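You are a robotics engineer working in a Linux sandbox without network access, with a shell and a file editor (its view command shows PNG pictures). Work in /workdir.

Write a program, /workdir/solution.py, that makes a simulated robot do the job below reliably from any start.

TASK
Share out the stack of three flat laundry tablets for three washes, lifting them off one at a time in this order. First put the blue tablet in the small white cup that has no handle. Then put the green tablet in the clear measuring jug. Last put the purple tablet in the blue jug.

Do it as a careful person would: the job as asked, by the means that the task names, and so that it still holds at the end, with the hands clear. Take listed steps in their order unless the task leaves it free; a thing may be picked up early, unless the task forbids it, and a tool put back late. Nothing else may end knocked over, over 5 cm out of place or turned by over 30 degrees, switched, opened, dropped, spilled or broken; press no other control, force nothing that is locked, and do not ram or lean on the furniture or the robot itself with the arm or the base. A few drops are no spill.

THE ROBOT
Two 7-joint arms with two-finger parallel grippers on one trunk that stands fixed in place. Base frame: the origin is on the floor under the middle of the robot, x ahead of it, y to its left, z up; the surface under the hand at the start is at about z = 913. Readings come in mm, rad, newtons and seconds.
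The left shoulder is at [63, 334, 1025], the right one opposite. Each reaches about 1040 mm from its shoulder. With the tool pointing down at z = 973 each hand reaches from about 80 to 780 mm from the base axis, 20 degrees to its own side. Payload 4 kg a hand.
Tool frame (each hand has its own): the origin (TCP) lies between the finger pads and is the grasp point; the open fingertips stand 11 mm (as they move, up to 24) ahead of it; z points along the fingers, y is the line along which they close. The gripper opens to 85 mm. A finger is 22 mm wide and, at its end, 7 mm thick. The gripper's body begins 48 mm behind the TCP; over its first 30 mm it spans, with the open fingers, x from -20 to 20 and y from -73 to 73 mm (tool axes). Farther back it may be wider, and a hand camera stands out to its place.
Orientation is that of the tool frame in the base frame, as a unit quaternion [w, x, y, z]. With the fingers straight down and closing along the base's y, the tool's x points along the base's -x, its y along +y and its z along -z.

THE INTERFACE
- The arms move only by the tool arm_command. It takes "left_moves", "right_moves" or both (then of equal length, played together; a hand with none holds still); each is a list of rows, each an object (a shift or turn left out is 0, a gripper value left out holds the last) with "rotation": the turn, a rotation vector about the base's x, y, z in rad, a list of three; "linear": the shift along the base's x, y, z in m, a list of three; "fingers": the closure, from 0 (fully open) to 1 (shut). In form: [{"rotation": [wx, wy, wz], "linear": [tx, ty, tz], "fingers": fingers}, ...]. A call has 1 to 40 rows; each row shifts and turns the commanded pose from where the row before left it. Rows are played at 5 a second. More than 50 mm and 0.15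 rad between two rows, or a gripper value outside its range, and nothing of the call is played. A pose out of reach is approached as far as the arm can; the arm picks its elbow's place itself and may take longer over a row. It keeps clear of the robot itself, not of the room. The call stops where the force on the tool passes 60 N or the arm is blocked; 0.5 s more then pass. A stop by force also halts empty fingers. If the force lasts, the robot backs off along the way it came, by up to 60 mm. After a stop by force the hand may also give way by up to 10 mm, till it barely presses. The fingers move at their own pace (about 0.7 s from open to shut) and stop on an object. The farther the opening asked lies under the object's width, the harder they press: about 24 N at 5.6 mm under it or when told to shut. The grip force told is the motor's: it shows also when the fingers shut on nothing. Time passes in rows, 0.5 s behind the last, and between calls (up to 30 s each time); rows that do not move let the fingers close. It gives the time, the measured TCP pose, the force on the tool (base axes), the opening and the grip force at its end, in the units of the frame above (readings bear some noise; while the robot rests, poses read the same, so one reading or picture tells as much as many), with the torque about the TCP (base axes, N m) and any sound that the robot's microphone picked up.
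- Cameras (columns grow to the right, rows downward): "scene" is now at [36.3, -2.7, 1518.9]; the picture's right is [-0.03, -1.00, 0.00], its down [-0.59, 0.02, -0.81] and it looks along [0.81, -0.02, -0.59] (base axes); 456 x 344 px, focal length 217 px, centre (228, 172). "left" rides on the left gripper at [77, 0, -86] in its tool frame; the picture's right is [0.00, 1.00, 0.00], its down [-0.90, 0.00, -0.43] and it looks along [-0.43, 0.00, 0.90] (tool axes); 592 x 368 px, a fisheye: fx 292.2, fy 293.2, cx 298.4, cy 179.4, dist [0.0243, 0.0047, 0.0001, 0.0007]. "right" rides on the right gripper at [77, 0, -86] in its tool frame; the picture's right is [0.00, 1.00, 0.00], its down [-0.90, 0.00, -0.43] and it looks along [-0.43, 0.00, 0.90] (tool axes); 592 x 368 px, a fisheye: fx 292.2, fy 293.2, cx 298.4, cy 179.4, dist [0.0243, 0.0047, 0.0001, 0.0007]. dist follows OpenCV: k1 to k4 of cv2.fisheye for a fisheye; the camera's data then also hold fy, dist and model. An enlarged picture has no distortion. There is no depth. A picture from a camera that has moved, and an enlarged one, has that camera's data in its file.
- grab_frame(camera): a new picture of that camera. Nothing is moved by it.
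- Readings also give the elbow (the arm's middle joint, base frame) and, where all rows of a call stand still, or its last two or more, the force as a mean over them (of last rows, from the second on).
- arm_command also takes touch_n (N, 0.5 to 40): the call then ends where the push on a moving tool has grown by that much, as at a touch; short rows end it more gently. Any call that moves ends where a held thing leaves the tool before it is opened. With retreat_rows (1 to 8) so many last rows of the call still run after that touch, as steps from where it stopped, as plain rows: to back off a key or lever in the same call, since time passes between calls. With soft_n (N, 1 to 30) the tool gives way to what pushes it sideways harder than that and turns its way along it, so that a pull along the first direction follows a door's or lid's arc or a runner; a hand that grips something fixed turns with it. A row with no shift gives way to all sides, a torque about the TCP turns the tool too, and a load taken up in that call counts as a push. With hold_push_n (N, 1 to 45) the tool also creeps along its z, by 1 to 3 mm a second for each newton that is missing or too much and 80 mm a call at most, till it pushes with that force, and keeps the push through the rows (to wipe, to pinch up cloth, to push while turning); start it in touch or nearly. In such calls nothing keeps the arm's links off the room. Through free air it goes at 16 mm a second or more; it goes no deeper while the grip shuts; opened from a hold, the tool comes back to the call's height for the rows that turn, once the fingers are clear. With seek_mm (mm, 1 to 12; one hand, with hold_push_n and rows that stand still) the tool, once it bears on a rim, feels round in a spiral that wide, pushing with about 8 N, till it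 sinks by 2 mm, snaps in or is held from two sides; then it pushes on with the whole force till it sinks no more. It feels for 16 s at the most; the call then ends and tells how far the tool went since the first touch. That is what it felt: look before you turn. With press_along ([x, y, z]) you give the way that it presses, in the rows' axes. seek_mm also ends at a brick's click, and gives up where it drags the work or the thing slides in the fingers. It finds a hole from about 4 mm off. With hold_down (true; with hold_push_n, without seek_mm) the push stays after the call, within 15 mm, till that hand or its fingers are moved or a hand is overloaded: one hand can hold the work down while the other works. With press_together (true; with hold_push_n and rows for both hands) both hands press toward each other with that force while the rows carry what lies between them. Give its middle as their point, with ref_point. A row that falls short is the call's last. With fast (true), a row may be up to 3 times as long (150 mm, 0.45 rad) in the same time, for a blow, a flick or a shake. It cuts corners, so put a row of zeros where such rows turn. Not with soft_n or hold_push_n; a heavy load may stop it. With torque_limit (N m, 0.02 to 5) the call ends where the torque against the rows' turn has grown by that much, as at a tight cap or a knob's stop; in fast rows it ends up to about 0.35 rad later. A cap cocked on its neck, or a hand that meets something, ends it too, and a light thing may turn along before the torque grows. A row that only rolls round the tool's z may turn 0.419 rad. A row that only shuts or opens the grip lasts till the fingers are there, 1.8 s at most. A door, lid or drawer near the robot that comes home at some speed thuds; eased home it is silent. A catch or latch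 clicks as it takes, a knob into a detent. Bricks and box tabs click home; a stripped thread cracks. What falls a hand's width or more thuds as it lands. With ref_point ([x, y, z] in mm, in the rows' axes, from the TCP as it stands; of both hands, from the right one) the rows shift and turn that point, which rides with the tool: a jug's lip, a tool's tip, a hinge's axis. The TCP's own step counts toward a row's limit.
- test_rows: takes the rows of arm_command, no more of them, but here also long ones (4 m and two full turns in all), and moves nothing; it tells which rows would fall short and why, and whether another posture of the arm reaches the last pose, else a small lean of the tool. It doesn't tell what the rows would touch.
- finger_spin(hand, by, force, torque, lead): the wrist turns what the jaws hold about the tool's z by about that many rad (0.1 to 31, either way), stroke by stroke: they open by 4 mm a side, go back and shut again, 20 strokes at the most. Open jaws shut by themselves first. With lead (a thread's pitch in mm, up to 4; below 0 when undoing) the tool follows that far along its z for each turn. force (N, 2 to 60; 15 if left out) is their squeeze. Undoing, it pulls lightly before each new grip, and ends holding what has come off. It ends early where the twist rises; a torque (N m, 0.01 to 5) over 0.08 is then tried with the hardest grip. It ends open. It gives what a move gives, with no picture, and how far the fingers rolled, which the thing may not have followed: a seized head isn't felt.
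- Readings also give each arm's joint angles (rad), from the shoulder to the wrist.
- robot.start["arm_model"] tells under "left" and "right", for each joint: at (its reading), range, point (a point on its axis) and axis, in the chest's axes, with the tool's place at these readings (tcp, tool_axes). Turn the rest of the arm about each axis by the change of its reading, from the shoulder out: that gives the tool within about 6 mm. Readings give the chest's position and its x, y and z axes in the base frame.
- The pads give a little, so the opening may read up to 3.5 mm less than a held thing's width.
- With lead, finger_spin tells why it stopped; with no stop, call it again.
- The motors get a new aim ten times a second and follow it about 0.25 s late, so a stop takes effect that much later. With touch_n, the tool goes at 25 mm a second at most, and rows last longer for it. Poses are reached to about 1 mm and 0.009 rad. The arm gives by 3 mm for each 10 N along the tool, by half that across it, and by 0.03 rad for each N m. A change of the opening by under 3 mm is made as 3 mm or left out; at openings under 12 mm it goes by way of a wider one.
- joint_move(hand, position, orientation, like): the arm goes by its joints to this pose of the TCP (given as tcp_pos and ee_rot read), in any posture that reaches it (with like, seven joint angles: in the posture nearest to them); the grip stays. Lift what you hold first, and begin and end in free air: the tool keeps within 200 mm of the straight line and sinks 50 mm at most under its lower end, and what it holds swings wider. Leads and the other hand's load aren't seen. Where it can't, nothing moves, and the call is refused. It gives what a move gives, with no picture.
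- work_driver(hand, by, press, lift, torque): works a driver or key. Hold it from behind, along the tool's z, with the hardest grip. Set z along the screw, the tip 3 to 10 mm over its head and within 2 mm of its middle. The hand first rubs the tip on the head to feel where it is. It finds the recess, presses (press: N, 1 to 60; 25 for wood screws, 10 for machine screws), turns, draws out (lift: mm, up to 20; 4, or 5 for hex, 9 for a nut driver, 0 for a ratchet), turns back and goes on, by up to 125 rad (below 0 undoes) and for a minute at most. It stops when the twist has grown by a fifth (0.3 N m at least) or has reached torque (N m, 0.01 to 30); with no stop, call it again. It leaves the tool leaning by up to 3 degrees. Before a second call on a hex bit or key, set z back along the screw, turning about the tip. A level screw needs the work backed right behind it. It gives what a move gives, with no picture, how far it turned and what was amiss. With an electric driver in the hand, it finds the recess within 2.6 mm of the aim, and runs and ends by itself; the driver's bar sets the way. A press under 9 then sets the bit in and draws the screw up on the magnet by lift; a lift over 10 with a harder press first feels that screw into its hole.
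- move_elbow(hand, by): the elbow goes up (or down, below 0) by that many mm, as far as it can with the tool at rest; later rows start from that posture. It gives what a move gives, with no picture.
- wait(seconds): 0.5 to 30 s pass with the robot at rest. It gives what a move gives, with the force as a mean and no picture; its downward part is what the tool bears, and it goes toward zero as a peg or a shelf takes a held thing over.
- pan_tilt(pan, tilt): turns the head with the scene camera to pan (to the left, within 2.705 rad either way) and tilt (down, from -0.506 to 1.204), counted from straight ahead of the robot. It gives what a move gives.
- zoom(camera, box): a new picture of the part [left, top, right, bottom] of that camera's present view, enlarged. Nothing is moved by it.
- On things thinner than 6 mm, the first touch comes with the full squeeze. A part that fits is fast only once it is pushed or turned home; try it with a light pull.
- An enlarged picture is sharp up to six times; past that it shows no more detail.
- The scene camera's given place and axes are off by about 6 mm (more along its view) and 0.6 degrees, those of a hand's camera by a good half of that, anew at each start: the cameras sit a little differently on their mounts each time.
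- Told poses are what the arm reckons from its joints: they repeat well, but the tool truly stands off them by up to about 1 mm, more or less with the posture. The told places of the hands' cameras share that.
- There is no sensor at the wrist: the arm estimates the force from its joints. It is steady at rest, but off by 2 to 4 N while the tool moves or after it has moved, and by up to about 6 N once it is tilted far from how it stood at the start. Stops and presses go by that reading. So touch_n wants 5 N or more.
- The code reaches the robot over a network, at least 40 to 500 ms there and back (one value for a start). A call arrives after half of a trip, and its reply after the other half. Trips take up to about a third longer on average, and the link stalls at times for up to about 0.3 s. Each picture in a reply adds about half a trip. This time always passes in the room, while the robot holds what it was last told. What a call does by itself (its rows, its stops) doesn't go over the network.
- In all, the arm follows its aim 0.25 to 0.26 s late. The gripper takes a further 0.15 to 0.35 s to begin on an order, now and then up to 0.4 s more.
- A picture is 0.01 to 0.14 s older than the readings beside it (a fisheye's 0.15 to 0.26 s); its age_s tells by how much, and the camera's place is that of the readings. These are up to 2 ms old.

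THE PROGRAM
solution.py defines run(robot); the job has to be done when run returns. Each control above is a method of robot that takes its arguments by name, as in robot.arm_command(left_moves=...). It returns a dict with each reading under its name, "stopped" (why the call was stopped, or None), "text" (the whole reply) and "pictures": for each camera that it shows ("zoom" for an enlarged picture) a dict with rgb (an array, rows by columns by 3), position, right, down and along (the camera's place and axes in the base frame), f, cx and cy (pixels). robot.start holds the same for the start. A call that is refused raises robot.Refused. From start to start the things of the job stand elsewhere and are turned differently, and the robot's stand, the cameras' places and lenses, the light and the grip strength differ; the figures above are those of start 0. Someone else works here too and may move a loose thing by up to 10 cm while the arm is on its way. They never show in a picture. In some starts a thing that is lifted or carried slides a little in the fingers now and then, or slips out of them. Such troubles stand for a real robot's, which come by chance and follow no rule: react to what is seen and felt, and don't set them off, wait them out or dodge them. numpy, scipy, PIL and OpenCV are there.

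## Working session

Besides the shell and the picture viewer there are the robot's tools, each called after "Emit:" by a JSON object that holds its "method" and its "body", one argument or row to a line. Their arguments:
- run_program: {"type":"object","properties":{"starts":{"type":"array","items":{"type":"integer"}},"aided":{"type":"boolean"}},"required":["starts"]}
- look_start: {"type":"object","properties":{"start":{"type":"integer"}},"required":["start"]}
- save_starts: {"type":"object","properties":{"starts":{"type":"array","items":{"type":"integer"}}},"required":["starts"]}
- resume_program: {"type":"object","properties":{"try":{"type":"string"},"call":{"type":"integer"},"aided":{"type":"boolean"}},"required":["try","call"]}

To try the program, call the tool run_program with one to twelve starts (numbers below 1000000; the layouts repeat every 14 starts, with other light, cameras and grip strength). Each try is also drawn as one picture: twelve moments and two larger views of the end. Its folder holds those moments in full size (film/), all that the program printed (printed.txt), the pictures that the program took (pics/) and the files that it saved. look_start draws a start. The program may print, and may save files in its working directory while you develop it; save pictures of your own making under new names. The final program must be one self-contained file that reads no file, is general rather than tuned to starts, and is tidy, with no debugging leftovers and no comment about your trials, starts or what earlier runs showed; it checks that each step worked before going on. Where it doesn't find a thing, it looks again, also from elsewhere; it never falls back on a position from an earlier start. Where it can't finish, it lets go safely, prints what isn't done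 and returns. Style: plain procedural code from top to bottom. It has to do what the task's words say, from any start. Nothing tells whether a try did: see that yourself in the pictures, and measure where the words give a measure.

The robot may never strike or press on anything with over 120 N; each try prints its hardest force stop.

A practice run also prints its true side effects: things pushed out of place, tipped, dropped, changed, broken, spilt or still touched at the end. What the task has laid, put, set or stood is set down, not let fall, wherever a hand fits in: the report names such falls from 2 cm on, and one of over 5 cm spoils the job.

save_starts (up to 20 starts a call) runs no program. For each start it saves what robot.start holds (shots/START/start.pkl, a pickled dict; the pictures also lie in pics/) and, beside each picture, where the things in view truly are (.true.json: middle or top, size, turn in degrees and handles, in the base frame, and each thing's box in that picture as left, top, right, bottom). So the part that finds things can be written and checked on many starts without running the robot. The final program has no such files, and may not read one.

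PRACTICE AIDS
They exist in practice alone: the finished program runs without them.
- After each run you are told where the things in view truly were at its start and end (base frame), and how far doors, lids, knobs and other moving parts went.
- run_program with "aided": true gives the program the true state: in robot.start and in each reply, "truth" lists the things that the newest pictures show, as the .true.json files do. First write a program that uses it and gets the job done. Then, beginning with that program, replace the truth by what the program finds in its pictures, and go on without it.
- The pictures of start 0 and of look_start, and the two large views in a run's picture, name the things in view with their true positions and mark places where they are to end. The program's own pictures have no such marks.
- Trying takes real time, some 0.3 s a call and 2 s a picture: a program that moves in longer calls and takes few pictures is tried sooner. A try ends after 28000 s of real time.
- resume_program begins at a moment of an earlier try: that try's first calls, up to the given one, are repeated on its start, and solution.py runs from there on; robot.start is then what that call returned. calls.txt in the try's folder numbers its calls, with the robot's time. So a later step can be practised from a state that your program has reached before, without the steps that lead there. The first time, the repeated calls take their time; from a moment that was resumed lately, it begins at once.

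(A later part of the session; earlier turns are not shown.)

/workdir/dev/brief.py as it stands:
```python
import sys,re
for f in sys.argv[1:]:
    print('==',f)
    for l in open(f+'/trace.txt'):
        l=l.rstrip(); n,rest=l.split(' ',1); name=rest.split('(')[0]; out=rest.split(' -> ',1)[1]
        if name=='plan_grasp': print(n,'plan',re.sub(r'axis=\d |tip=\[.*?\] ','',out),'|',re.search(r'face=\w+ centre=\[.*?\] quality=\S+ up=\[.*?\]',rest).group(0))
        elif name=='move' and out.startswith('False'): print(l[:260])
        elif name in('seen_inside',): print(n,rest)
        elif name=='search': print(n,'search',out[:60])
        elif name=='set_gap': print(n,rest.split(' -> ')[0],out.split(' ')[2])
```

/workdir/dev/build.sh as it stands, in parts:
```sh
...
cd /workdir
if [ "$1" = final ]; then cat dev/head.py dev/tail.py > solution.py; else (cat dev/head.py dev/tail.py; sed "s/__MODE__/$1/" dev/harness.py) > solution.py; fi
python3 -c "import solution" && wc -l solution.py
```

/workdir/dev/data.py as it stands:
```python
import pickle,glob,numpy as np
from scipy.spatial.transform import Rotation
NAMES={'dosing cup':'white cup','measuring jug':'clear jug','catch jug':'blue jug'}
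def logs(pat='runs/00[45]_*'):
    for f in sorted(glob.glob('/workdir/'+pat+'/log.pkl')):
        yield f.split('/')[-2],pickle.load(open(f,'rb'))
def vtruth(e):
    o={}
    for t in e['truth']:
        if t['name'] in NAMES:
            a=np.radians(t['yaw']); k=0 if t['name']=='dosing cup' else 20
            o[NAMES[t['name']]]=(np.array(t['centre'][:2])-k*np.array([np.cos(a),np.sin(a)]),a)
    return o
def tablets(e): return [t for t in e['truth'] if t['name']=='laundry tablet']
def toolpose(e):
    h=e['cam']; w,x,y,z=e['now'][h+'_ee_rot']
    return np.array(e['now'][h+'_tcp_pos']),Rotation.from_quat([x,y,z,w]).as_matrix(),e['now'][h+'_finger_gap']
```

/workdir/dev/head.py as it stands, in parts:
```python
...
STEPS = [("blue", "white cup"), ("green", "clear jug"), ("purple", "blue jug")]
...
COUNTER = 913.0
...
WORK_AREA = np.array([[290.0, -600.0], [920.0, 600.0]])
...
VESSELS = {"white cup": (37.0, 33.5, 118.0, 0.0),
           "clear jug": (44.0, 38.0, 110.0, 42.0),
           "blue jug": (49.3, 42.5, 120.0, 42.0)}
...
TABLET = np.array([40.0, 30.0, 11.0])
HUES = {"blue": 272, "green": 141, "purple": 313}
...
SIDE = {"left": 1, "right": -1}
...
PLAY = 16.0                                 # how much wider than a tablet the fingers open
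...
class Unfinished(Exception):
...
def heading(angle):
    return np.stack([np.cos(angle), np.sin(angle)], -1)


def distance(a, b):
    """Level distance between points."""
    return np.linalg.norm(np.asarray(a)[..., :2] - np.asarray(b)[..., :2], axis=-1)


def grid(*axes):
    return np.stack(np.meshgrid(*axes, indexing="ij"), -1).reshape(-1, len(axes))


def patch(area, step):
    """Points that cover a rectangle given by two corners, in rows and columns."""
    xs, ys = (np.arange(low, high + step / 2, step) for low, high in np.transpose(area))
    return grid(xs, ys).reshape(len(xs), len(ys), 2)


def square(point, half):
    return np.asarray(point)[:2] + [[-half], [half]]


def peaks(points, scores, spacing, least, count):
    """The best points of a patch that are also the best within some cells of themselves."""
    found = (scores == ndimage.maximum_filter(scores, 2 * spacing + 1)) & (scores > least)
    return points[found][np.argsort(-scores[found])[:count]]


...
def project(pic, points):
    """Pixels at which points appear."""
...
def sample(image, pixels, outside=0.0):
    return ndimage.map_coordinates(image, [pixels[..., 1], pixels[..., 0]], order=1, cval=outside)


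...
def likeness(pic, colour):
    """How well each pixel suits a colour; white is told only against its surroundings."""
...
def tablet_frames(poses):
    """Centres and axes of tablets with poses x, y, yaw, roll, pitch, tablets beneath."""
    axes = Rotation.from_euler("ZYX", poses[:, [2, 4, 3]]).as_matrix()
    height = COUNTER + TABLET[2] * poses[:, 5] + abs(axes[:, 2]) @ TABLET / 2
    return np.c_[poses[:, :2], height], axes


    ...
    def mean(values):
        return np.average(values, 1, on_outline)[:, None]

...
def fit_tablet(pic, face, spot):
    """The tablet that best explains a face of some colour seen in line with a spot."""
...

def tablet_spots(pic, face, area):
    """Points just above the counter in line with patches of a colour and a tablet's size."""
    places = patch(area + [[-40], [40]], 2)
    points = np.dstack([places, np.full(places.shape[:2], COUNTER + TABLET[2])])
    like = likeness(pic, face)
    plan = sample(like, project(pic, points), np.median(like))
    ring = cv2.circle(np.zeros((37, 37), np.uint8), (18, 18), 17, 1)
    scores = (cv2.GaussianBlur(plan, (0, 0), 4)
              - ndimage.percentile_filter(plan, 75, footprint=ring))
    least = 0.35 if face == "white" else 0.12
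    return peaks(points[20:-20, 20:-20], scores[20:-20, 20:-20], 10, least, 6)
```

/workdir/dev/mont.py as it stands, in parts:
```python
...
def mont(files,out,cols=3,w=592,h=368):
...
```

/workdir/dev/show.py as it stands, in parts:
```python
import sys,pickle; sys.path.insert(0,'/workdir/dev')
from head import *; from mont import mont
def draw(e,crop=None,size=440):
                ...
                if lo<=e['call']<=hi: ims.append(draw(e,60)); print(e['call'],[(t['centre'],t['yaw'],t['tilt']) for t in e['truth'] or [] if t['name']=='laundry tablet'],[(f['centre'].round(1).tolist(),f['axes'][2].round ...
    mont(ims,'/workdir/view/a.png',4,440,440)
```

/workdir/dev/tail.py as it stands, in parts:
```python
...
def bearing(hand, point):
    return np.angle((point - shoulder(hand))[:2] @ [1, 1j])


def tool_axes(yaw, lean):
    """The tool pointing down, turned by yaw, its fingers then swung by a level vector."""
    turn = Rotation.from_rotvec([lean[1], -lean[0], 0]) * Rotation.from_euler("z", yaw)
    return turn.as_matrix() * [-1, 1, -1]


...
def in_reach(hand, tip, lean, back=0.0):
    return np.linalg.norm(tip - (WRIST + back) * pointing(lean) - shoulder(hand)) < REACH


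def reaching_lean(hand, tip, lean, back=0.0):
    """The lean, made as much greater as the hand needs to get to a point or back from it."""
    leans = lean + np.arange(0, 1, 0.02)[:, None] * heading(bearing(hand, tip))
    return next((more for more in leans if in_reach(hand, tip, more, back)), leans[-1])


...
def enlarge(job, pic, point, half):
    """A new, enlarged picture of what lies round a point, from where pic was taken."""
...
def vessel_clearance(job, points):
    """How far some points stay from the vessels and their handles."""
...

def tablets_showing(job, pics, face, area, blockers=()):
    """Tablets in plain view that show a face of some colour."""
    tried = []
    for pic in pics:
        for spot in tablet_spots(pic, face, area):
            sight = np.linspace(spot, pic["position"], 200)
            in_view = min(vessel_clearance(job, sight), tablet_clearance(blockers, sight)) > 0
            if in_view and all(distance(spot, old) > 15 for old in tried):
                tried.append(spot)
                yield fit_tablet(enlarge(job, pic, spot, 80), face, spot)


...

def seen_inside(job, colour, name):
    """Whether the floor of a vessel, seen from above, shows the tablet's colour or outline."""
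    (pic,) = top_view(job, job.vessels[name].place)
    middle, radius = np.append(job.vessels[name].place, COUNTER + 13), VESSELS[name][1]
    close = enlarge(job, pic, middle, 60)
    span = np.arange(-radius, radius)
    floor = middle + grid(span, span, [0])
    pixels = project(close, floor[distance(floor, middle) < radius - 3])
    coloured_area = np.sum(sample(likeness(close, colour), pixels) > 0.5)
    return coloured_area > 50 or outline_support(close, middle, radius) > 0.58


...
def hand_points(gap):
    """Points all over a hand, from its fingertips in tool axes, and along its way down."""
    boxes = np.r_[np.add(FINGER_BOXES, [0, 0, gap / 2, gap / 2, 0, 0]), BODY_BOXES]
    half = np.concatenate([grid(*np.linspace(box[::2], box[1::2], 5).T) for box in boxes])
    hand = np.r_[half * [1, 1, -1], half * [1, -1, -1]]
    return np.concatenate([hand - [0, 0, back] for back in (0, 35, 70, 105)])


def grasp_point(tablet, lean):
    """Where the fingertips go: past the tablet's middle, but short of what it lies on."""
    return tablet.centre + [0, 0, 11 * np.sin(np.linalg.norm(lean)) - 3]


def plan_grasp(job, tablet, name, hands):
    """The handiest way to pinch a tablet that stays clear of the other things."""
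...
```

```bash
cd /workdir && for s in 350 351 352 353 354; do echo "== $s"; grep -E "white" runs/013_start$s/trace.txt | grep -E "fit_tablet|plan_grasp|spot_tablet" | grep -v "quality=0.[0-2]" | grep -v "quality=-" | grep -v "quality=0 "| sed -E 's/ x=\[.*?\]\}//; s/face=white //; s/ up=\[0.0, 0.0, 1.0\]//; s/ up=\[-0.0, 0.0, 1.0\]//' | cut -c1-130 | head -12; done
```

```text
== 350
10 plan_grasp({face=blue centre=[542.6, 19.8, 940.5] quality=1.00,white cup,dict) -> {hand=left axis=1 width=30.00 tip=[542.6, 19.
13 plan_grasp({face=blue centre=[530.9, 19.7, 940.5] quality=1.00,white cup,dict) -> {hand=left axis=1 width=30.00 tip=[530.9, 19.
40 fit_tablet(pic21,white,[880.0, 354.0, 924.0]) -> {centre=[866.3, 351.6, 929.5] quality=0.41
45 fit_tablet(pic26,white,[498.0, -190.0, 924.0]) -> {centre=[501.5, -192.6, 918.5] quality=0.99
45 spot_tablet((pic14,pic15),blue,[[290.0, -600.0], [920.0, 600.0]]) -> {centre=[501.5, -192.6, 918.5] quality=0.99
45 plan_grasp({centre=[501.5, -192.6, 918.5] quality=0.99,white cup,dict) -> {hand=left axis=1 width=30.00 tip=[501.5, -192.6, 917
59 fit_tablet(pic37,white,[882.0, 354.0, 924.0]) -> {centre=[880.8, 358.8, 918.5] quality=0.40
64 fit_tablet(pic42,white,[498.0, -190.0, 924.0]) -> {centre=[501.5, -192.4, 918.5] quality=0.99
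64 spot_tablet((pic30,pic31),blue,[[290.0, -600.0], [920.0, 600.0]]) -> {centre=[501.5, -192.4, 918.5] quality=0.99
64 plan_grasp({centre=[501.5, -192.4, 918.5] quality=0.99,white cup,dict) -> {hand=left axis=1 width=30.00 tip=[501.5, -192.4, 917
78 fit_tablet(pic53,white,[882.0, 354.0, 924.0]) -> {centre=[880.9, 358.7, 918.5] quality=0.40
83 fit_tablet(pic58,white,[498.0, -190.0, 924.0]) -> {centre=[501.5, -192.4, 918.5] quality=0.99
== 351
13 plan_grasp({face=blue centre=[489.4, 13.9, 940.5] quality=1.00,white cup,dict) -> {hand=left axis=1 width=30.00 tip=[489.4, 13.
16 plan_grasp({face=blue centre=[481.6, 20.3, 940.5] quality=1.00,white cup,dict) -> {hand=left axis=1 width=30.00 tip=[481.6, 20.
47 plan_grasp({face=blue centre=[511.6, -261.4, 918.5] quality=1.00,white cup,dict) -> {hand=right axis=1 width=30.00 tip=[511.6, 
50 plan_grasp({face=blue centre=[501.5, -253.2, 918.5] quality=1.00,white cup,dict) -> {hand=right axis=1 width=30.00 tip=[501.5, 
79 fit_tablet(pic48,white,[812.0, 338.0, 924.0]) -> {centre=[795.5, 337.7, 929.5] quality=0.32
84 fit_tablet(pic53,white,[462.0, -262.0, 924.0]) -> {centre=[465.1, -263.5, 918.5] quality=0.98
84 spot_tablet((pic35,pic36),blue,[[290.0, -600.0], [920.0, 600.0]]) -> {centre=[465.1, -263.5, 918.5] quality=0.98
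84 plan_grasp({centre=[465.1, -263.5, 918.5] quality=0.98,white cup,dict) -> {hand=right axis=1 width=30.00 tip=[465.1, -263.5, 91
102 fit_tablet(pic68,white,[812.0, 338.0, 924.0]) -> {centre=[795.6, 337.7, 929.5] quality=0.32
107 fit_tablet(pic73,white,[462.0, -264.0, 924.0]) -> {centre=[465.1, -263.5, 918.5] quality=0.99
107 spot_tablet((pic56,pic57),blue,[[290.0, -600.0], [920.0, 600.0]]) -> {centre=[465.1, -263.5, 918.5] quality=0.99
107 plan_grasp({centre=[465.1, -263.5, 918.5] quality=0.99,white cup,dict) -> {hand=right axis=1 width=30.00 tip=[465.1, -263.5, 9
== 352
13 plan_grasp({face=blue centre=[486.0, 30.5, 940.5] quality=1.00,white cup,dict) -> {hand=left axis=1 width=30.00 tip=[486.0, 30.
16 plan_grasp({face=blue centre=[481.8, 20.9, 940.5] quality=1.00,white cup,dict) -> {hand=left axis=1 width=30.00 tip=[481.8, 20.
40 plan_grasp({face=blue centre=[495.2, 31.2, 940.5] quality=1.00,white cup,dict) -> {hand=left axis=1 width=30.00 tip=[495.2, 31.
45 plan_grasp({face=blue centre=[490.8, 22.0, 940.5] quality=1.00,white cup,dict) -> {hand=left axis=1 width=30.00 tip=[490.8, 22.
76 plan_grasp({face=blue centre=[637.4, -145.5, 918.5] quality=1.00,white cup,dict) -> {hand=right axis=1 width=30.00 tip=[637.4, 
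79 plan_grasp({face=blue centre=[630.5, -159.0, 918.5] quality=1.00,white cup,dict) -> {hand=right axis=1 width=30.00 tip=[630.5, 
149 fit_tablet(pic88,white,[514.0, -126.0, 924.0]) -> {centre=[507.8, -126.7, 929.5] quality=0.94
149 spot_tablet((pic76,pic77),green,[[290.0, -600.0], [920.0, 600.0]]) -> {centre=[507.8, -126.7, 929.5] quality=0.94
149 plan_grasp({centre=[507.8, -126.7, 929.5] quality=0.94,clear jug,dict) -> {hand=left axis=1 width=30.00 tip=[507.8, -126.7, 92
169 fit_tablet(pic105,white,[514.0, -126.0, 924.0]) -> {centre=[507.8, -126.7, 929.5] quality=0.94
169 spot_tablet((pic93,pic94),green,[[290.0, -600.0], [920.0, 600.0]]) -> {centre=[507.8, -126.7, 929.5] quality=0.94
169 plan_grasp({centre=[507.8, -126.7, 929.5] quality=0.94,clear jug,dict) -> {hand=left axis=1 width=30.00 tip=[507.8, -126.7, 92
== 353
10 plan_grasp({face=blue centre=[557.0, 70.9, 940.5] quality=1.00,white cup,dict) -> {hand=left axis=1 width=30.00 tip=[557.0, 70.
13 plan_grasp({face=blue centre=[532.1, 69.4, 940.5] quality=1.00,white cup,dict) -> {hand=left axis=1 width=30.00 tip=[532.1, 69.
53 fit_tablet(pic32,white,[806.0, -48.0, 924.0]) -> {centre=[781.2, -47.6, 940.5] quality=0.90
53 spot_tablet((pic28,pic29),blue,[[290.0, -600.0], [920.0, 600.0]]) -> {centre=[781.2, -47.6, 940.5] quality=0.90
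53 plan_grasp({centre=[781.2, -47.6, 940.5] quality=0.90,white cup,dict) -> None
56 fit_tablet(pic34,white,[773.2, -49.6, 924.0]) -> {centre=[777.3, -48.3, 918.5] quality=0.97
56 spot_tablet((pic33),blue,[[651.2, -177.6], [911.2, 82.4]]) -> {centre=[777.3, -48.3, 918.5] quality=0.97
56 plan_grasp({centre=[777.3, -48.3, 918.5] quality=0.97,white cup,dict) -> None
80 fit_tablet(pic54,white,[804.0, -48.0, 924.0]) -> {centre=[780.8, -47.8, 940.5] quality=0.89
80 spot_tablet((pic50,pic51),blue,[[290.0, -600.0], [920.0, 600.0]]) -> {centre=[780.8, -47.8, 940.5] quality=0.89
80 plan_grasp({centre=[780.8, -47.8, 940.5] quality=0.89,white cup,dict) -> None
83 fit_tablet(pic56,white,[776.8, -47.8, 924.0]) -> {centre=[777.5, -48.2, 918.5] quality=0.97
== 354
11 plan_grasp({face=blue centre=[531.9, 18.5, 929.5] quality=1.00,white cup,dict) -> {hand=left axis=1 width=30.00 tip=[531.9, 18.
14 plan_grasp({face=blue centre=[531.1, 20.5, 940.5] quality=1.00,white cup,dict) -> {hand=left axis=1 width=30.00 tip=[531.1, 20.
43 plan_grasp({face=blue centre=[450.8, 17.3, 918.5] quality=1.00,white cup,dict) -> {hand=left axis=0 width=40.00 tip=[450.8, 17.
48 plan_grasp({face=blue centre=[458.2, 20.2, 918.5] quality=1.00,white cup,dict) -> {hand=left axis=1 width=30.00 tip=[458.2, 20.
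53 plan_grasp({face=blue centre=[456.2, 21.2, 918.5] quality=1.00,white cup,dict) -> {hand=left axis=1 width=30.00 tip=[456.2, 21.
178 fit_tablet(pic96,white,[474.0, -124.0, 924.0]) -> {centre=[477.3, -123.8, 918.5] quality=0.98
178 spot_tablet((pic88,pic89),purple,[[290.0, -600.0], [920.0, 600.0]]) -> {centre=[477.3, -123.8, 918.5] quality=0.98
178 plan_grasp({centre=[477.3, -123.8, 918.5] quality=0.98,blue jug,dict) -> {hand=right axis=1 width=30.00 tip=[477.3, -123.8, 91
198 fit_tablet(pic113,white,[472.0, -126.0, 924.0]) -> {centre=[477.2, -123.9, 918.5] quality=0.98
198 spot_tablet((pic105,pic106),purple,[[290.0, -600.0], [920.0, 600.0]]) -> {centre=[477.2, -123.9, 918.5] quality=0.98
198 plan_grasp({centre=[477.2, -123.9, 918.5] quality=0.98,blue jug,dict) -> {hand=right axis=1 width=30.00 tip=[477.2, -123.9, 91
216 fit_tablet(pic128,white,[472.0, -124.0, 924.0]) -> {centre=[477.3, -123.9, 918.5] quality=0.97
```

```bash
cd /workdir && sed -n '/^45 plan/,/^52 /p' runs/013_start350/trace.txt | cut -c1-200; cat > /tmp/v.py <<'E'
import sys,pickle,re; sys.path.insert(0,'/workdir/dev')
from show import *
ims=[]
for s,c in (('350',45),('351',84),('352',149),('354',178),('353',53)):
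    L=pickle.load(open('/workdir/runs/013_start%s/log.pkl'%s,'rb'))
    e=[e for e in L if e['call']>c and 'dist' in e['pic']][0]
    im=e['pic']['rgb'][...,::-1].copy(); cv2.putText(im,s,(4,18),0,.6,(0,0,255),2); ims.append(im)
e=[e for e in L if e['call']==56][0]; ims.append(e['pic']['rgb'][...,::-1].copy())
mont(ims,'/workdir/view/a.png',3,592,368)
E
python3 /tmp/v.py
```

```text
45 plan_grasp({face=white centre=[501.5, -192.6, 918.5] quality=0.99 up=[0.0, 0.0, 1.0] x=[-0.41, 0.91]},white cup,dict) -> {hand=left axis=1 width=30.00 tip=[501.5, -192.6, 917.0] yaw=2.00 lean=[0.06
46 move(left,[491.8, -171.1, 1085.0],2.00,[0.06, -0.13],40,46.00) -> True gap 46.0 stop None at [492.2, -171.6, 1085.2] elbow [261.1, 127.0, 1334.0]
47 look(left) -> pic27
48 enlarge(pic27,[449.5, -134.6, 924.0],80) -> pic28
48 fit_tablet(pic28,white,[449.5, -134.6, 924.0]) -> {face=white centre=[443.3, -133.6, 929.5] quality=0.04 up=[0.0, 0.0, 1.0] x=[-0.02, -1.0]}
48 spot_tablet((pic27),blue,[[371.5, -322.6], [631.5, -62.6]]) -> None
49 move(left,[453.4, -125.9, 1230.0],2.00,[0.11, -0.19],40,None) -> True gap 46.0 stop None at [454.0, -125.6, 1230.5] elbow [213.9, 181.9, 1386.9]
50 move(left,[250.0, 320.0, 1230.0],0.45,[0.0, 0.0],40,None) -> True gap 46.0 stop None at [249.5, 319.6, 1229.7] elbow [-31.9, 371.7, 1433.0]
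51 look(scene) -> pic29
52 enlarge(pic29,[600.0, 210.0, 940.0],310) -> pic30
```

View /workdir/view/a.png

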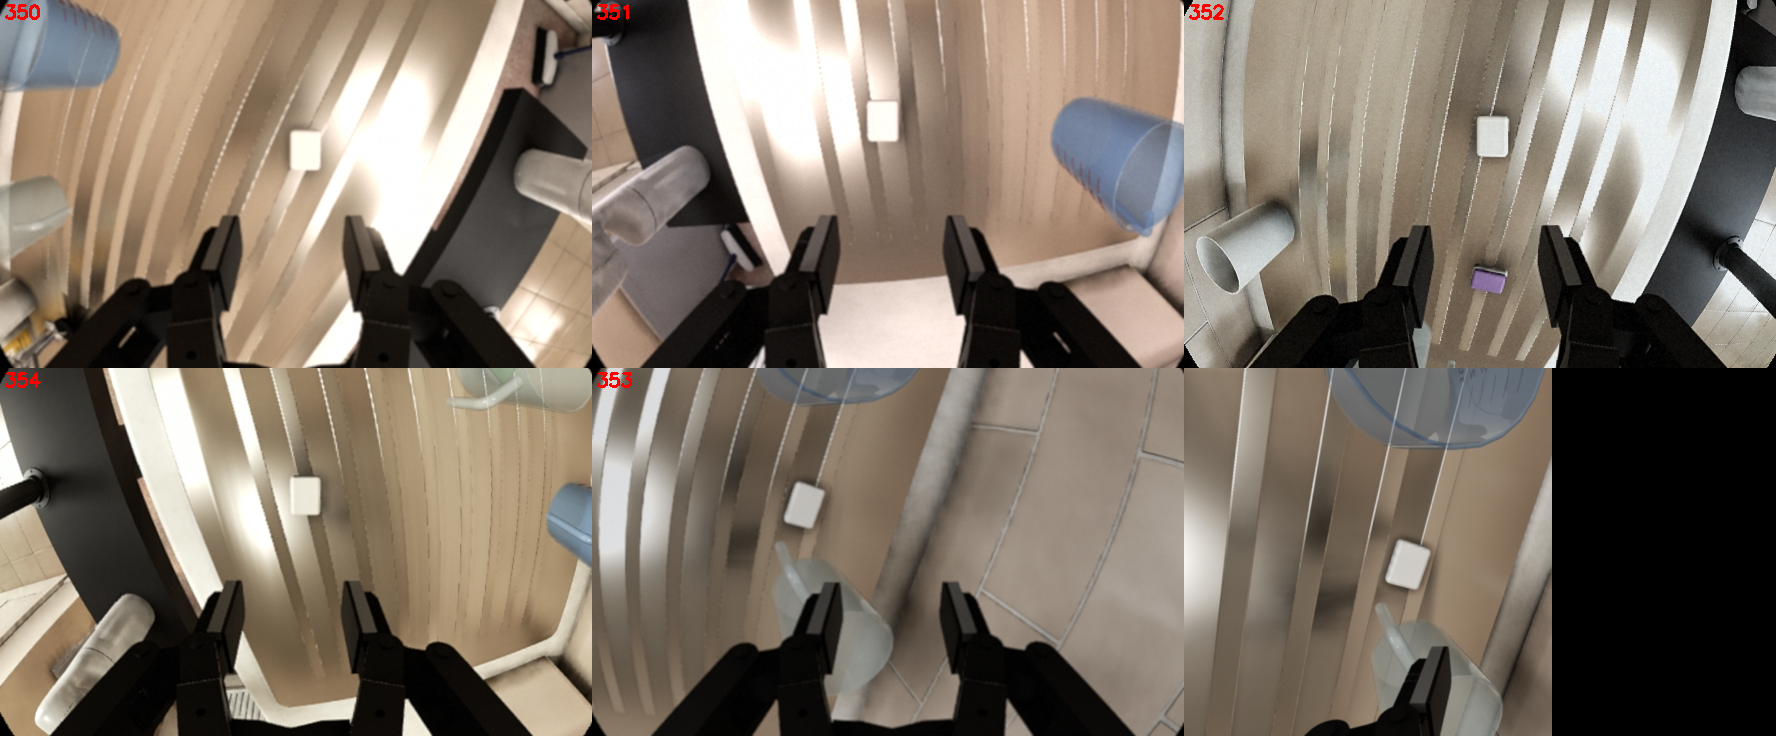

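```bash
cd /workdir && cat > dev/wdata.py <<'E'
import sys,pickle,glob,re; sys.path.insert(0,'/workdir/dev')
from head import *
W=[]
for d in sorted(glob.glob('/workdir/runs/006*')+glob.glob('/workdir/runs/01[3-9]*')):
    L=pickle.load(open(d+'/log.pkl','rb')); seen=[]
    for i,e in enumerate(L):
        for t in e['truth'] or []:
            if t['name']=='laundry tablet' and t['tilt']>150 and t['centre'][2]<921:
                pic=e['pic']; c=np.array(t['centre'],float); px=project(pic,c); h,w=pic['rgb'].shape[:2]
                if not(20<px[0]<w-20 and 20<px[1]<h-20): continue
                key=np.r_[c[:2],pic['position'],pic['f']/10]
                if any(abs(key-k).max()<8 for k in seen): continue
                scale=pic['f']/np.linalg.norm(c-pic['position'])
                seen.append(key); W.append(dict(run=d[-3:],i=i,pic=pic,c=c,yaw=t['yaw'],scale=scale,kind=('head' if pic['position'][2]>1450 else 'hand')+('' if 'dist' in pic else 'z')))
if __name__=='__main__':
    for w in W:
        if w['scale']<0.4: continue
        spot=w['c']+[0,0,5.5]; t=fit_tablet(w['pic'],'white',spot)
        S=tablet_spots(w['pic'],'white',square(spot,130)); r=[k for k,s in enumerate(S) if distance(s,spot)<15]
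        print(w['run'],w['i'],w['kind'],'%.2f'%w['scale'],'z%d'%w['pic']['position'][2],'q %.2f err %.0f dz %.0f'%(t.quality,distance(t.centre,w['c']),t.centre[2]-w['c'][2]),'cand',r,len(S))
E
python3 dev/wdata.py
```

```text
101 16 headz 0.58 z1503 q 0.01 err 9 dz 0 cand [0] 2
101 17 headz 1.71 z1503 q -0.04 err 5 dz 0 cand [0] 1
101 18 hand 1.05 z1177 q 0.98 err 4 dz 0 cand [0] 2
101 19 hand 1.83 z1057 q 0.82 err 6 dz 0 cand [2] 4
101 20 hand 2.21 z1026 q 0.64 err 6 dz 0 cand [2] 5
101 33 headz 0.65 z1503 q 0.88 err 10 dz 0 cand [0] 1
101 34 headz 1.71 z1503 q -0.14 err 8 dz 0 cand [0] 1
101 35 hand 1.02 z1194 q 0.99 err 5 dz 0 cand [0] 1
101 36 hand 1.82 z1058 q 0.74 err 6 dz 0 cand [2] 3
101 37 hand 2.20 z1025 q 0.20 err 7 dz 0 cand [] 6
350 15 headz 0.60 z1503 q 0.98 err 10 dz 0 cand [0] 1
350 26 headz 2.15 z1503 q 0.99 err 10 dz 0 cand [0] 1
350 27 hand 1.01 z1206 q 0.63 err 1 dz 0 cand [] 1
350 28 handz 2.12 z1206 q 0.79 err 1 dz 0 cand [1] 2
351 32 hand 0.45 z1348 q 0.97 err 12 dz 12 cand [0] 1
351 36 headz 0.60 z1503 q 0.96 err 10 dz 0 cand [0] 1
351 53 headz 2.15 z1503 q 0.98 err 10 dz 0 cand [0] 1
351 54 hand 1.05 z1188 q 0.69 err 1 dz 0 cand [] 0
351 117 handz 1.95 z1189 q 0.75 err 1 dz 0 cand [0] 1
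352 73 hand 0.55 z1350 q 0.87 err 6 dz 0 cand [0] 1
352 76 headz 0.59 z1503 q -0.06 err 5 dz 12 cand [] 1
352 88 headz 2.13 z1503 q -0.09 err 14 dz 22 cand [] 1
352 89 hand 1.04 z1194 q 0.96 err 3 dz 0 cand [0] 1
352 91 handz 1.95 z1194 q 0.97 err 3 dz 0 cand [0] 6
352 160 hand 1.89 z1052 q 0.49 err 2 dz 0 cand [0] 3
352 161 hand 2.38 z1015 q 0.17 err 7 dz 12 cand [1] 5
355 125 headz 0.58 z1503 q 0.92 err 5 dz 12 cand [0] 2
355 134 headz 2.15 z1503 q 0.93 err 14 dz 22 cand [0] 1
355 135 hand 1.01 z1198 q 0.97 err 2 dz 0 cand [0] 3
355 136 handz 1.96 z1199 q 0.96 err 1 dz 12 cand [0] 5
355 137 hand 1.67 z1075 q 0.93 err 1 dz 0 cand [0] 3
355 138 hand 2.17 z1030 q 0.61 err 0 dz 0 cand [1] 4
```

```bash
cd /workdir && cat > /tmp/v.py <<'E'
import sys,pickle,re; sys.path.insert(0,'/workdir/dev')
from show import *
from wdata import W
ims=[]
for w in W:
    if (w['run'],w['i']) in [('101',19),('101',20),('101',36),('101',37),('350',27),('350',28),('351',54),('352',160),('352',161),('355',138),('350',26),('355',134)]:
        t=fit_tablet(w['pic'],'white',w['c']+[0,0,5.5])
        ims.append(draw(dict(pic=w['pic'],call=int(w['run']),fits=[('w',0,vars(t))]),55,300))
mont(ims,'/workdir/view/a.png',6,300,300)
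E
python3 /tmp/v.py; python3 dev/brief.py runs/013_start352 | cut -c1-200 | sed -n 1,40p
```

```text
== runs/013_start352
13 search {face=blue centre=[486.0, 30.5, 940.5] quality=1.00 up=[0.0,
13 plan {hand=left width=30.00 yaw=0.00 lean=[0.0, 0.0] cost=1.99} | face=blue centre=[486.0, 30.5, 940.5] quality=1.00 up=[0.0, 0.0, 1.0]
16 plan {hand=left width=30.00 yaw=0.00 lean=[0.0, 0.0] cost=1.99} | face=blue centre=[481.8, 20.9, 940.5] quality=1.00 up=[0.0, 0.0, 1.0]
21 set_gap(left,25.00) 30.0
23 move(left,[482.0, 20.7, 1085.0],0.01,[0.0, -0.0],30,None) -> False gap 23.2 stop stopped in row 4 (left hand): the held thing left the tool; the commanded pose is now the measured one at [481.7, 20
24 move(left,[433.7, 56.0, 1230.0],0.01,[0.0, -0.0],40,None) -> False gap 23.2 stop None at [437.7, 53.2, 1216.0] elbow [218.0, 228.1, 1400.8]
27 seen_inside(blue,white cup) -> False
40 search {face=blue centre=[495.2, 31.2, 940.5] quality=1.00 up=[0.0,
40 plan {hand=left width=30.00 yaw=0.20 lean=[0.0, 0.0] cost=2.00} | face=blue centre=[495.2, 31.2, 940.5] quality=1.00 up=[0.0, 0.0, 1.0]
45 plan {hand=left width=30.00 yaw=0.19 lean=[0.0, 0.0] cost=2.00} | face=blue centre=[490.8, 22.0, 940.5] quality=1.00 up=[0.0, 0.0, 1.0]
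50 set_gap(left,25.00) 30.0
55 set_gap(left,38.00) 38.0
57 set_gap(left,25.00) 25.1
63 seen_inside(blue,white cup) -> False
76 search {face=blue centre=[637.4, -145.5, 918.5] quality=1.00 up=[0.
76 plan {hand=right width=30.00 yaw=-0.16 lean=[0.0, -0.0] cost=2.03} | face=blue centre=[637.4, -145.5, 918.5] quality=1.00 up=[0.0, 0.0, 1.0]
79 plan {hand=right width=30.00 yaw=-0.16 lean=[0.0, -0.0] cost=2.03} | face=blue centre=[630.5, -159.0, 918.5] quality=1.00 up=[0.0, 0.0, 1.0]
84 set_gap(right,25.00) 30.0
93 set_gap(right,34.50) 33.8
100 seen_inside(blue,white cup) -> True
112 search {face=green centre=[500.2, 30.8, 918.5] quality=1.00 up=[0.0
112 plan {hand=left width=30.00 yaw=0.17 lean=[0.0, 0.0] cost=1.77} | face=green centre=[500.2, 30.8, 918.5] quality=1.00 up=[0.0, 0.0, 1.0]
116 plan {hand=left width=30.00 yaw=0.17 lean=[0.0, 0.0] cost=1.77} | face=green centre=[483.4, 20.9, 940.5] quality=1.00 up=[0.0, 0.0, 1.0]
121 set_gap(left,25.00) 30.0
126 set_gap(left,38.00) 38.0
128 set_gap(left,25.00) 25.1
134 seen_inside(green,clear jug) -> False
149 search {face=white centre=[507.8, -126.7, 929.5] quality=0.94 up=[0
149 plan {hand=left width=30.00 yaw=1.79 lean=[-0.0, 0.0] cost=1.83} | face=white centre=[507.8, -126.7, 929.5] quality=0.94 up=[0.0, 0.0, 1.0]
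169 search {face=white centre=[507.8, -126.7, 929.5] quality=0.94 up=[0
169 plan {hand=left width=30.00 yaw=1.79 lean=[-0.0, 0.0] cost=1.83} | face=white centre=[507.8, -126.7, 929.5] quality=0.94 up=[0.0, 0.0, 1.0]
189 search {face=white centre=[507.6, -126.6, 929.5] quality=0.94 up=[0
189 plan {hand=left width=30.00 yaw=1.78 lean=[-0.0, 0.0] cost=1.83} | face=white centre=[507.6, -126.6, 929.5] quality=0.94 up=[0.0, 0.0, 1.0]
209 search {face=white centre=[507.8, -126.7, 929.5] quality=0.94 up=[0
209 plan {hand=left width=30.00 yaw=1.79 lean=[-0.0, 0.0] cost=1.83} | face=white centre=[507.8, -126.7, 929.5] quality=0.94 up=[0.0, 0.0, 1.0]
229 search {face=white centre=[507.6, -126.6, 929.5] quality=0.94 up=[0
229 plan {hand=left width=30.00 yaw=1.78 lean=[-0.0, 0.0] cost=1.83} | face=white centre=[507.6, -126.6, 929.5] quality=0.94 up=[0.0, 0.0, 1.0]
233 plan {hand=left width=30.00 yaw=1.80 lean=[-0.0, 0.0] cost=1.83} | face=white centre=[514.8, -139.3, 918.5] quality=0.96 up=[0.0, 0.0, 1.0]
255 search {face=white centre=[507.8, -126.5, 929.5] quality=0.95 up=[0
```

View /workdir/view/a.png

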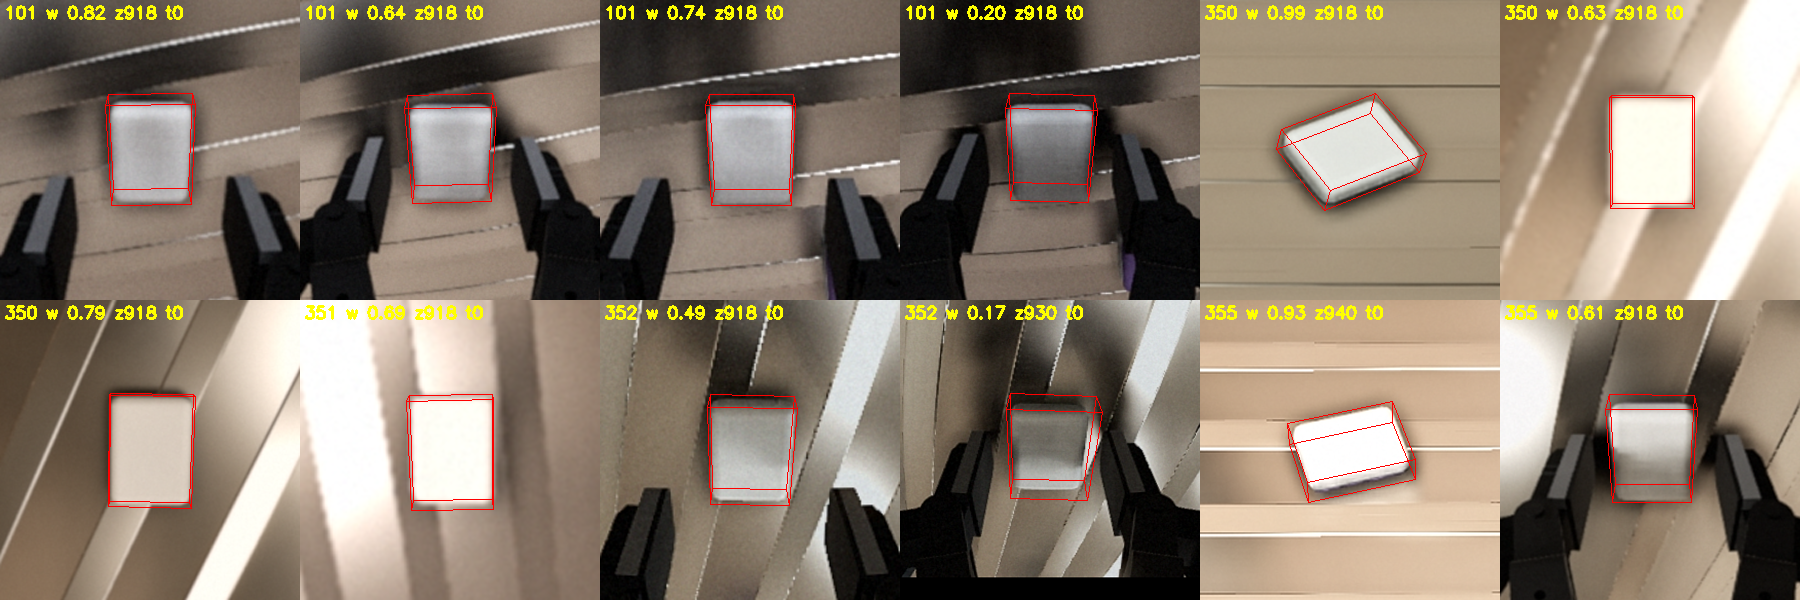

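```bash
cd /workdir && grep -B2 -A1 "held thing left" runs/013*/trace.txt | sed 's/runs.013_start//; s/trace.txt//; s/; the commanded pose is now the measured one//; s/elbow.*//' | cut -c1-230
cat > dev/e10.py <<'E'
import sys,pickle,glob,re; sys.path.insert(0,'/workdir/dev')
from head import *
from wdata import W
def spots(pic, face, area, er, rr, pct, least):
    places = patch(area + [[-40], [40]], 2)
    points = np.dstack([places, np.full(places.shape[:2], COUNTER + TABLET[2])])
    like = likeness(pic, face)
    plan = ndimage.minimum_filter(sample(like, project(pic, points), np.median(like)), er)
    ring = cv2.circle(np.zeros((2*rr+3,)*2, np.uint8), (rr+1, rr+1), rr, 1)
    scores = cv2.GaussianBlur(plan, (0, 0), 2) - ndimage.percentile_filter(plan, pct, footprint=ring)
    scores=scores[20:-20,20:-20]; points=points[20:-20,20:-20]
    found = (scores == ndimage.maximum_filter(scores, 21)) & (scores > least); o=np.argsort(-scores[found])
    return points[found][o],scores[found][o]
X=[w for w in W if w['scale']<1.3 and w['scale']>0.5]
for cfg in ((7,11,90),(7,12,80),(5,11,80),(7,13,90),(9,12,90),(5,12,90),(1,17,50)):
    out=[]
    for w in X:
        P,S=spots(w['pic'],'white',WORK_AREA,*cfg,0.05); k=[k for k,p in enumerate(P) if distance(p,w['c'])<18]
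        out.append('%s%s:%s'%(w['run'],w['kind'][1],'%.2f#%d/%d'%(S[k[0]],k[0],(S>0.3).sum()) if k else '-'))
    print(cfg,' '.join(out))
E
python3 dev/e10.py
```

```text
351/-55 set_gap(right,25.00) -> None gap 29.9 stop None at [501.5, -253.7, 917.2] 
351/-56 move(right,[501.5, -253.6, 947.2],-2.50,[-0.0, -0.01],10,None) -> True gap 29.9 stop None at [500.8, -253.9, 947.5] 
351/:57 move(right,[500.8, -253.1, 1085.0],-2.50,[-0.0, -0.01],30,None) -> False gap 23.2 stop stopped in row 5 (right hand): the held thing left the tool at [501.1, -253.3, 1058.2] 
351/-58 move(right,[501.1, -253.2, 1085.0],-2.50,[0.0, -0.01],30,None) -> True gap 23.2 stop None at [500.5, -253.2, 1084.7] 
--
352/-21 set_gap(left,25.00) -> None gap 30.0 stop None at [482.6, 20.2, 937.6] 
352/-22 move(left,[482.5, 20.2, 967.6],0.01,[0.0, 0.0],10,None) -> True gap 30.0 stop None at [482.5, 20.5, 967.9] 
352/:23 move(left,[482.0, 20.7, 1085.0],0.01,[0.0, -0.0],30,None) -> False gap 23.2 stop stopped in row 4 (left hand): the held thing left the tool at [481.7, 20.1, 1085.5] 
352/-24 move(left,[433.7, 56.0, 1230.0],0.01,[0.0, -0.0],40,None) -> False gap 23.2 stop None at [437.7, 53.2, 1216.0] 
--
355/-21 set_gap(left,25.00) -> None gap 30.0 stop None at [481.5, 70.0, 938.5] 
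355/-22 move(left,[481.5, 70.3, 968.5],0.01,[0.0, -0.01],10,None) -> True gap 30.0 stop None at [481.0, 70.3, 968.8] 
355/:23 move(left,[481.0, 71.2, 1085.0],0.01,[0.0, -0.01],30,None) -> False gap 24.5 stop stopped in row 4 (left hand): the held thing left the tool at [481.2, 70.6, 1083.9] 
355/-24 move(left,[430.4, 102.6, 1230.0],0.01,[0.0, 0.0],40,None) -> True gap 24.5 stop None at [430.9, 103.1, 1230.2] 
--
355/-148 set_gap(right,25.00) -> None gap 30.0 stop None at [614.3, -81.5, 917.4] 
355/-149 move(right,[611.2, -78.7, 947.4],-0.75,[0.1, -0.09],10,None) -> True gap 30.0 stop None at [611.7, -79.3, 947.3] 
355/:150 move(right,[597.4, -66.5, 1085.0],-0.75,[0.1, -0.09],30,None) -> False gap 24.8 stop stopped in row 5 (right hand): the held thing left the tool at [597.6, -66.0, 1078.9] 
355/-151 move(right,[544.0, -92.9, 1230.0],-0.75,[0.1, -0.09],40,None) -> True gap 24.8 stop None at [543.6, -92.5, 1230.1] 
(7, 11, 90) 101e:1.02#0/3 101a:1.06#0/3 101e:1.03#0/2 101a:1.31#0/5 350e:1.06#0/1 350a:0.45#0/2 351e:1.12#0/2 351a:0.44#1/4 352a:0.74#1/7 352e:0.84#0/4 352a:1.19#0/3 355e:1.03#0/5 355a:1.39#0/5
(7, 12, 80) 101e:1.10#0/3 101a:1.15#0/7 101e:1.08#0/2 101a:1.33#2/13 350e:1.09#0/4 350a:0.59#1/11 351e:1.14#0/3 351a:0.83#0/6 352a:1.17#0/24 352e:0.87#0/11 352a:1.20#0/7 355e:1.07#0/12 355a:1.39#1/15
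(5, 11, 80) 101e:0.98#0/4 101a:1.15#2/12 101e:0.97#0/3 101a:1.37#1/17 350e:1.14#0/7 350a:0.60#3/13 351e:1.15#0/11 351a:0.84#2/7 352a:1.18#2/29 352e:0.89#0/16 352a:1.28#0/14 355e:1.06#0/17 355a:1.48#1/16
(7, 13, 90) 101e:1.06#0/3 101a:1.06#0/5 101e:1.05#0/2 101a:1.31#0/10 350e:1.07#0/2 350a:0.43#2/3 351e:1.12#0/3 351a:0.79#0/2 352a:0.97#1/8 352e:0.86#0/5 352a:1.16#0/3 355e:1.03#0/4 355a:1.35#0/8
(9, 12, 90) 101e:0.91#0/2 101a:0.82#0/2 101e:0.93#0/2 101a:1.13#0/6 350e:0.89#0/1 350a:0.32#2/3 351e:1.06#0/2 351a:0.64#0/1 352a:0.93#0/10 352e:0.76#0/4 352a:0.98#0/4 355e:0.98#0/4 355a:1.14#0/2
(5, 12, 90) 101e:1.06#0/3 101a:1.14#2/6 101e:0.97#0/3 101a:1.36#0/9 350e:1.10#0/4 350a:0.46#0/2 351e:1.15#0/6 351a:0.45#3/4 352a:0.79#1/10 352e:0.86#0/11 352a:1.23#0/6 355e:1.04#0/13 355a:1.43#0/7
(1, 17, 50) 101e:1.10#0/50 101a:1.08#5/37 101e:1.05#0/49 101a:1.24#16/80 350e:1.07#1/47 350a:0.80#24/49 351e:1.04#0/55 351a:0.93#10/31 352a:1.26#11/77 352e:- 352a:1.13#8/50 355e:0.99#5/61 355a:1.24#10/61
```

```bash
cd /workdir && python3 - <<'E'
h=open('dev/head.py').read()
i=h.index('def tablet_spots')
h=h[:i]+'''def tablet_spots(pic, face, area):
    """Points just above the counter in line with patches of a colour and a tablet's size."""
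    places = patch(area + [[-40], [40]], 2)
    points = np.dstack([places, np.full(places.shape[:2], COUNTER + TABLET[2])])
    like = likeness(pic, face)
    plan = sample(like, project(pic, points), np.median(like))
    blur, radius, share, least = 4, 17, 75, 0.12
    if face == "white":
        # Unlike a patch of glare, a white face has a thin shadow all round it.
        plan = ndimage.minimum_filter(plan, 7)
        blur, radius, share, least = 2, 12, 90, 0.25
    ring = cv2.circle(np.zeros((37, 37), np.uint8), (18, 18), radius, 1)
    scores = (cv2.GaussianBlur(plan, (0, 0), blur)
              - ndimage.percentile_filter(plan, share, footprint=ring))
    return peaks(points[20:-20, 20:-20], scores[20:-20, 20:-20], 10, least, 6)
'''
open('dev/head.py','w').write(h)
E
cat > dev/e11.py <<'E'
import sys,pickle,glob,re; sys.path.insert(0,'/workdir/dev')
from head import *
from multiprocessing import Pool
J=[]
for d in sorted(glob.glob('/workdir/runs/009*')+glob.glob('/workdir/runs/01[013]*')):
    L=pickle.load(open(d+'/log.pkl','rb')); seen=[]
    for i,e in enumerate(L):
        for face,spot,f in e.get('fits',[]):
            key=np.r_[f['centre'],e['pic']['position']/3]
            if face!='white' and f['quality']>0.4 and 'dist' not in e['pic'] and not any(abs(key-k).max()<8 for k in seen): seen.append(key); J.append((d[-3:],i,e['pic'],spot,f))
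def job(i):
    run,k,pic,spot,f=J[i]; out=[(0,)]
    for s in tablet_spots(pic,'white',square(spot,50)):
        t=fit_tablet(pic,'white',s); out.append((round(float(t.quality),2),run,k,int(pic['position'][2]),(t.centre-f['centre']).round().tolist(),f['face'],f['centre'][2].round()))
    return max(out)
if __name__=='__main__':
    R=Pool(2).map(job,range(len(J))); print(len(R))
    for r in sorted(R)[::-1][:12]: print(r)
E
python3 dev/e11.py
```

```text
210
(0.55, '325', 80, 1361, [-11.0, 34.0, -5.0], 'green', np.float64(923.0))
(0.54, '355', 46, 1199, [9.0, -34.0, 0.0], 'blue', np.float64(918.0))
(0.46, '315', 127, 1190, [0.0, -1.0, 0.0], 'green', np.float64(918.0))
(0.37, '315', 126, 1189, [17.0, 31.0, 0.0], 'purple', np.float64(918.0))
(0.33, '320', 44, 1194, [-4.0, 0.0, 11.0], 'green', np.float64(918.0))
(0.3, '351', 29, 1189, [6.0, -36.0, 0.0], 'blue', np.float64(918.0))
(0.3, '314', 74, 1193, [25.0, -15.0, -4.0], 'purple', np.float64(934.0))
(0.29, '314', 75, 1194, [-1.0, 0.0, 0.0], 'green', np.float64(930.0))
(0.26, '321', 51, 1363, [-10.0, 35.0, 0.0], 'green', np.float64(918.0))
(0.2, '311', 18, 1503, [-40.0, -8.0, 0.0], 'green', np.float64(918.0))
(0.19, '355', 99, 1202, [31.0, 54.0, 0.0], 'purple', np.float64(918.0))
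(0.19, '311', 22, 1200, [2.0, 0.0, 0.0], 'blue', np.float64(918.0))
```

```bash
cd /workdir && python3 - <<'E'
s=open('dev/tail.py').read()
def cut(a,b,new):
    global s
    i=s.index(a); j=s.index(b,i); s=s[:i]+new+s[j:]
cut('def tablets_showing','def seen_inside','''def tablets_showing(job, pics, face, area):
    """Tablets that show a face of some colour, and not through a vessel."""
    tried = []
    for pic in pics:
        for spot in tablet_spots(pic, face, area):
            in_view = vessel_clearance(job, np.linspace(spot, pic["position"], 200)) > 0
            if in_view and all(distance(spot, old) > 15 for old in tried):
                tried.append(spot)
                yield fit_tablet(enlarge(job, pic, spot, 80), face, spot)


def spot_tablet(job, pics, colour, area):
    """The tablet of a colour or, failing that, one that has turned white side up."""
    job.others = [tablet for other in HUES if other != colour
                  for tablet in tablets_showing(job, pics, other, area) if tablet.quality > 0.4]
    for face, least in ((colour, 0.5), ("white", 0.6)):
        tablets = [tablet for tablet in tablets_showing(job, pics, face, area)
                   if tablet.quality > least]
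        if tablets:
            return max(tablets, key=lambda tablet: tablet.quality)
    return None


''')
open('dev/tail.py','w').write(s)
E
cat > dev/e12.py <<'E'
import sys,pickle,glob,json; sys.path.insert(0,'/workdir/dev')
exec(open('/workdir/dev/head.py').read()+open('/workdir/dev/tail.py').read())
from data import vtruth
from multiprocessing import Pool
LAY=[]
for d in sorted(glob.glob('/workdir/runs/012*')):
    e=pickle.load(open(d+'/log.pkl','rb'))[0]; V=vtruth(e); st=[np.array(t['centre'][:2],float) for t in e['truth'] if t['name']=='laundry tablet'][0]; LAY.append((V,st))
def trial(k):
    rng=np.random.default_rng(k); V,st=LAY[k%len(LAY)]; name=STEPS[rng.integers(3)][1]; mode=(k//len(LAY))%3
    job=SimpleNamespace(vessels={n:SimpleNamespace(place=p,handle=heading(a)) for n,(p,a) in V.items()},others=[],misses=[])
    while True:
        f=[0,rng.uniform(0,1),1][mode]; p=st+f*(V[name][0]-st)+rng.normal(0,55,2)
        c,ax=tablet_frames(np.array([[*p,rng.uniform(0,6.28),0,0,0]])); t=SimpleNamespace(centre=c[0],axes=ax[0])
        if vessel_clearance(job,c[0]+(grid([-1,0,1],[-1,0,1],[0])*TABLET/2)@ax[0].T)>0 and p[0]<890: break
    return mode,plan_grasp(job,t,name,SIDE) is not None
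if __name__=='__main__':
    R=np.array(Pool(2).map(trial,range(900)))
    for m in range(3): print(['near stack','on the way','near vessel'][m],R[R[:,0]==m,1].mean())
E
time python3 dev/e12.py
```

```text
near stack 1.0
on the way 0.93
near vessel 0.6933333333333334
real	0m16.842s
user	0m32.878s
sys	0m0.175s
```

```bash
cd /workdir && cat > dev/e13.py <<'E'
import sys; sys.path.insert(0,'/workdir/dev')
from e12 import *
def feas(job,tablet,name,skews,sides):
    rim = np.append(job.vessels[name].place, COUNTER + VESSELS[name][2])
    for axis in (1,0):
      for skew in skews:
        width = TABLET[axis]; points = hand_points(width + PLAY+20*abs(skew))
        across = np.arctan2(-tablet.axes[0, axis], tablet.axes[1, axis])+skew
        for hand in SIDE:
            ahead = bearing(hand, tablet.centre)
            stretch = np.linalg.norm(reaching_lean(hand, rim, np.zeros(2), 80))
            for half_turn, tilt,side in grid([0, np.pi], np.radians(np.arange(-40, 41, 8)),sides):
                turn = (SIDE[hand] * (across + half_turn - ahead)) % (2 * np.pi)
                yaw = ahead + SIDE[hand] * turn
                lean = tilt * heading(yaw)+side*heading(yaw+np.pi/2)
                tip = grasp_point(tablet, lean)
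                if not (0.14 < turn < 3.5 and stretch < 0.75 and in_reach(hand, tip, lean)): continue
                if vessel_clearance(job, tip + points @ tool_axes(yaw, lean).T) > -3: return True
    return False
def drag(job,tablet):
    points=hand_points(0); tip=tablet.centre+[0,0,6]
    for hand in SIDE:
        ahead=bearing(hand,tip)
        for turn,a,b in grid(np.arange(0.2,3.5,0.5),np.arange(-.6,.81,.2),np.arange(-.6,.61,.2)):
            yaw=ahead+SIDE[hand]*turn; lean=a*heading(ahead)+b*heading(ahead+np.pi/2)
            if np.hypot(a,b)<0.81 and in_reach(hand,tip,lean) and vessel_clearance(job, tip + points @ tool_axes(yaw, lean).T) > 2: return True
    return False
def trial(k):
    rng=np.random.default_rng(k); V,st=LAY[k%len(LAY)]; name=STEPS[rng.integers(3)][1]; mode=(k//len(LAY))%2+1
    job=SimpleNamespace(vessels={n:SimpleNamespace(place=p,handle=heading(a)) for n,(p,a) in V.items()},others=[],misses=[])
    while True:
        f=[0,rng.uniform(0,1),1][mode]; p=st+f*(V[name][0]-st)+rng.normal(0,55,2)
        c,ax=tablet_frames(np.array([[*p,rng.uniform(0,6.28),0,0,0]])); t=SimpleNamespace(centre=c[0],axes=ax[0])
        if vessel_clearance(job,c[0]+(grid([-1,0,1],[-1,0,1],[0])*TABLET/2)@ax[0].T)>0 and p[0]<890: break
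    a=feas(job,t,name,[0],[0]); b=a or feas(job,t,name,[-.2,.2,-.4,.4],[0]); c=b or feas(job,t,name,[0,-.2,.2,-.4,.4],[-.15,.15])
    return mode,a,b,c,a or drag(job,t)
if __name__=='__main__':
    R=np.array(Pool(2).map(trial,range(600)))
    for m in (1,2): print(['near stack','on the way','near vessel'][m],R[R[:,0]==m,1:].mean(0).round(3))
E
time python3 dev/e13.py
```

```text
on the way [0.937 0.97  0.983 0.983]
near vessel [0.677 0.793 0.853 0.88 ]
real	0m14.483s
user	0m26.143s
sys	0m0.099s
```

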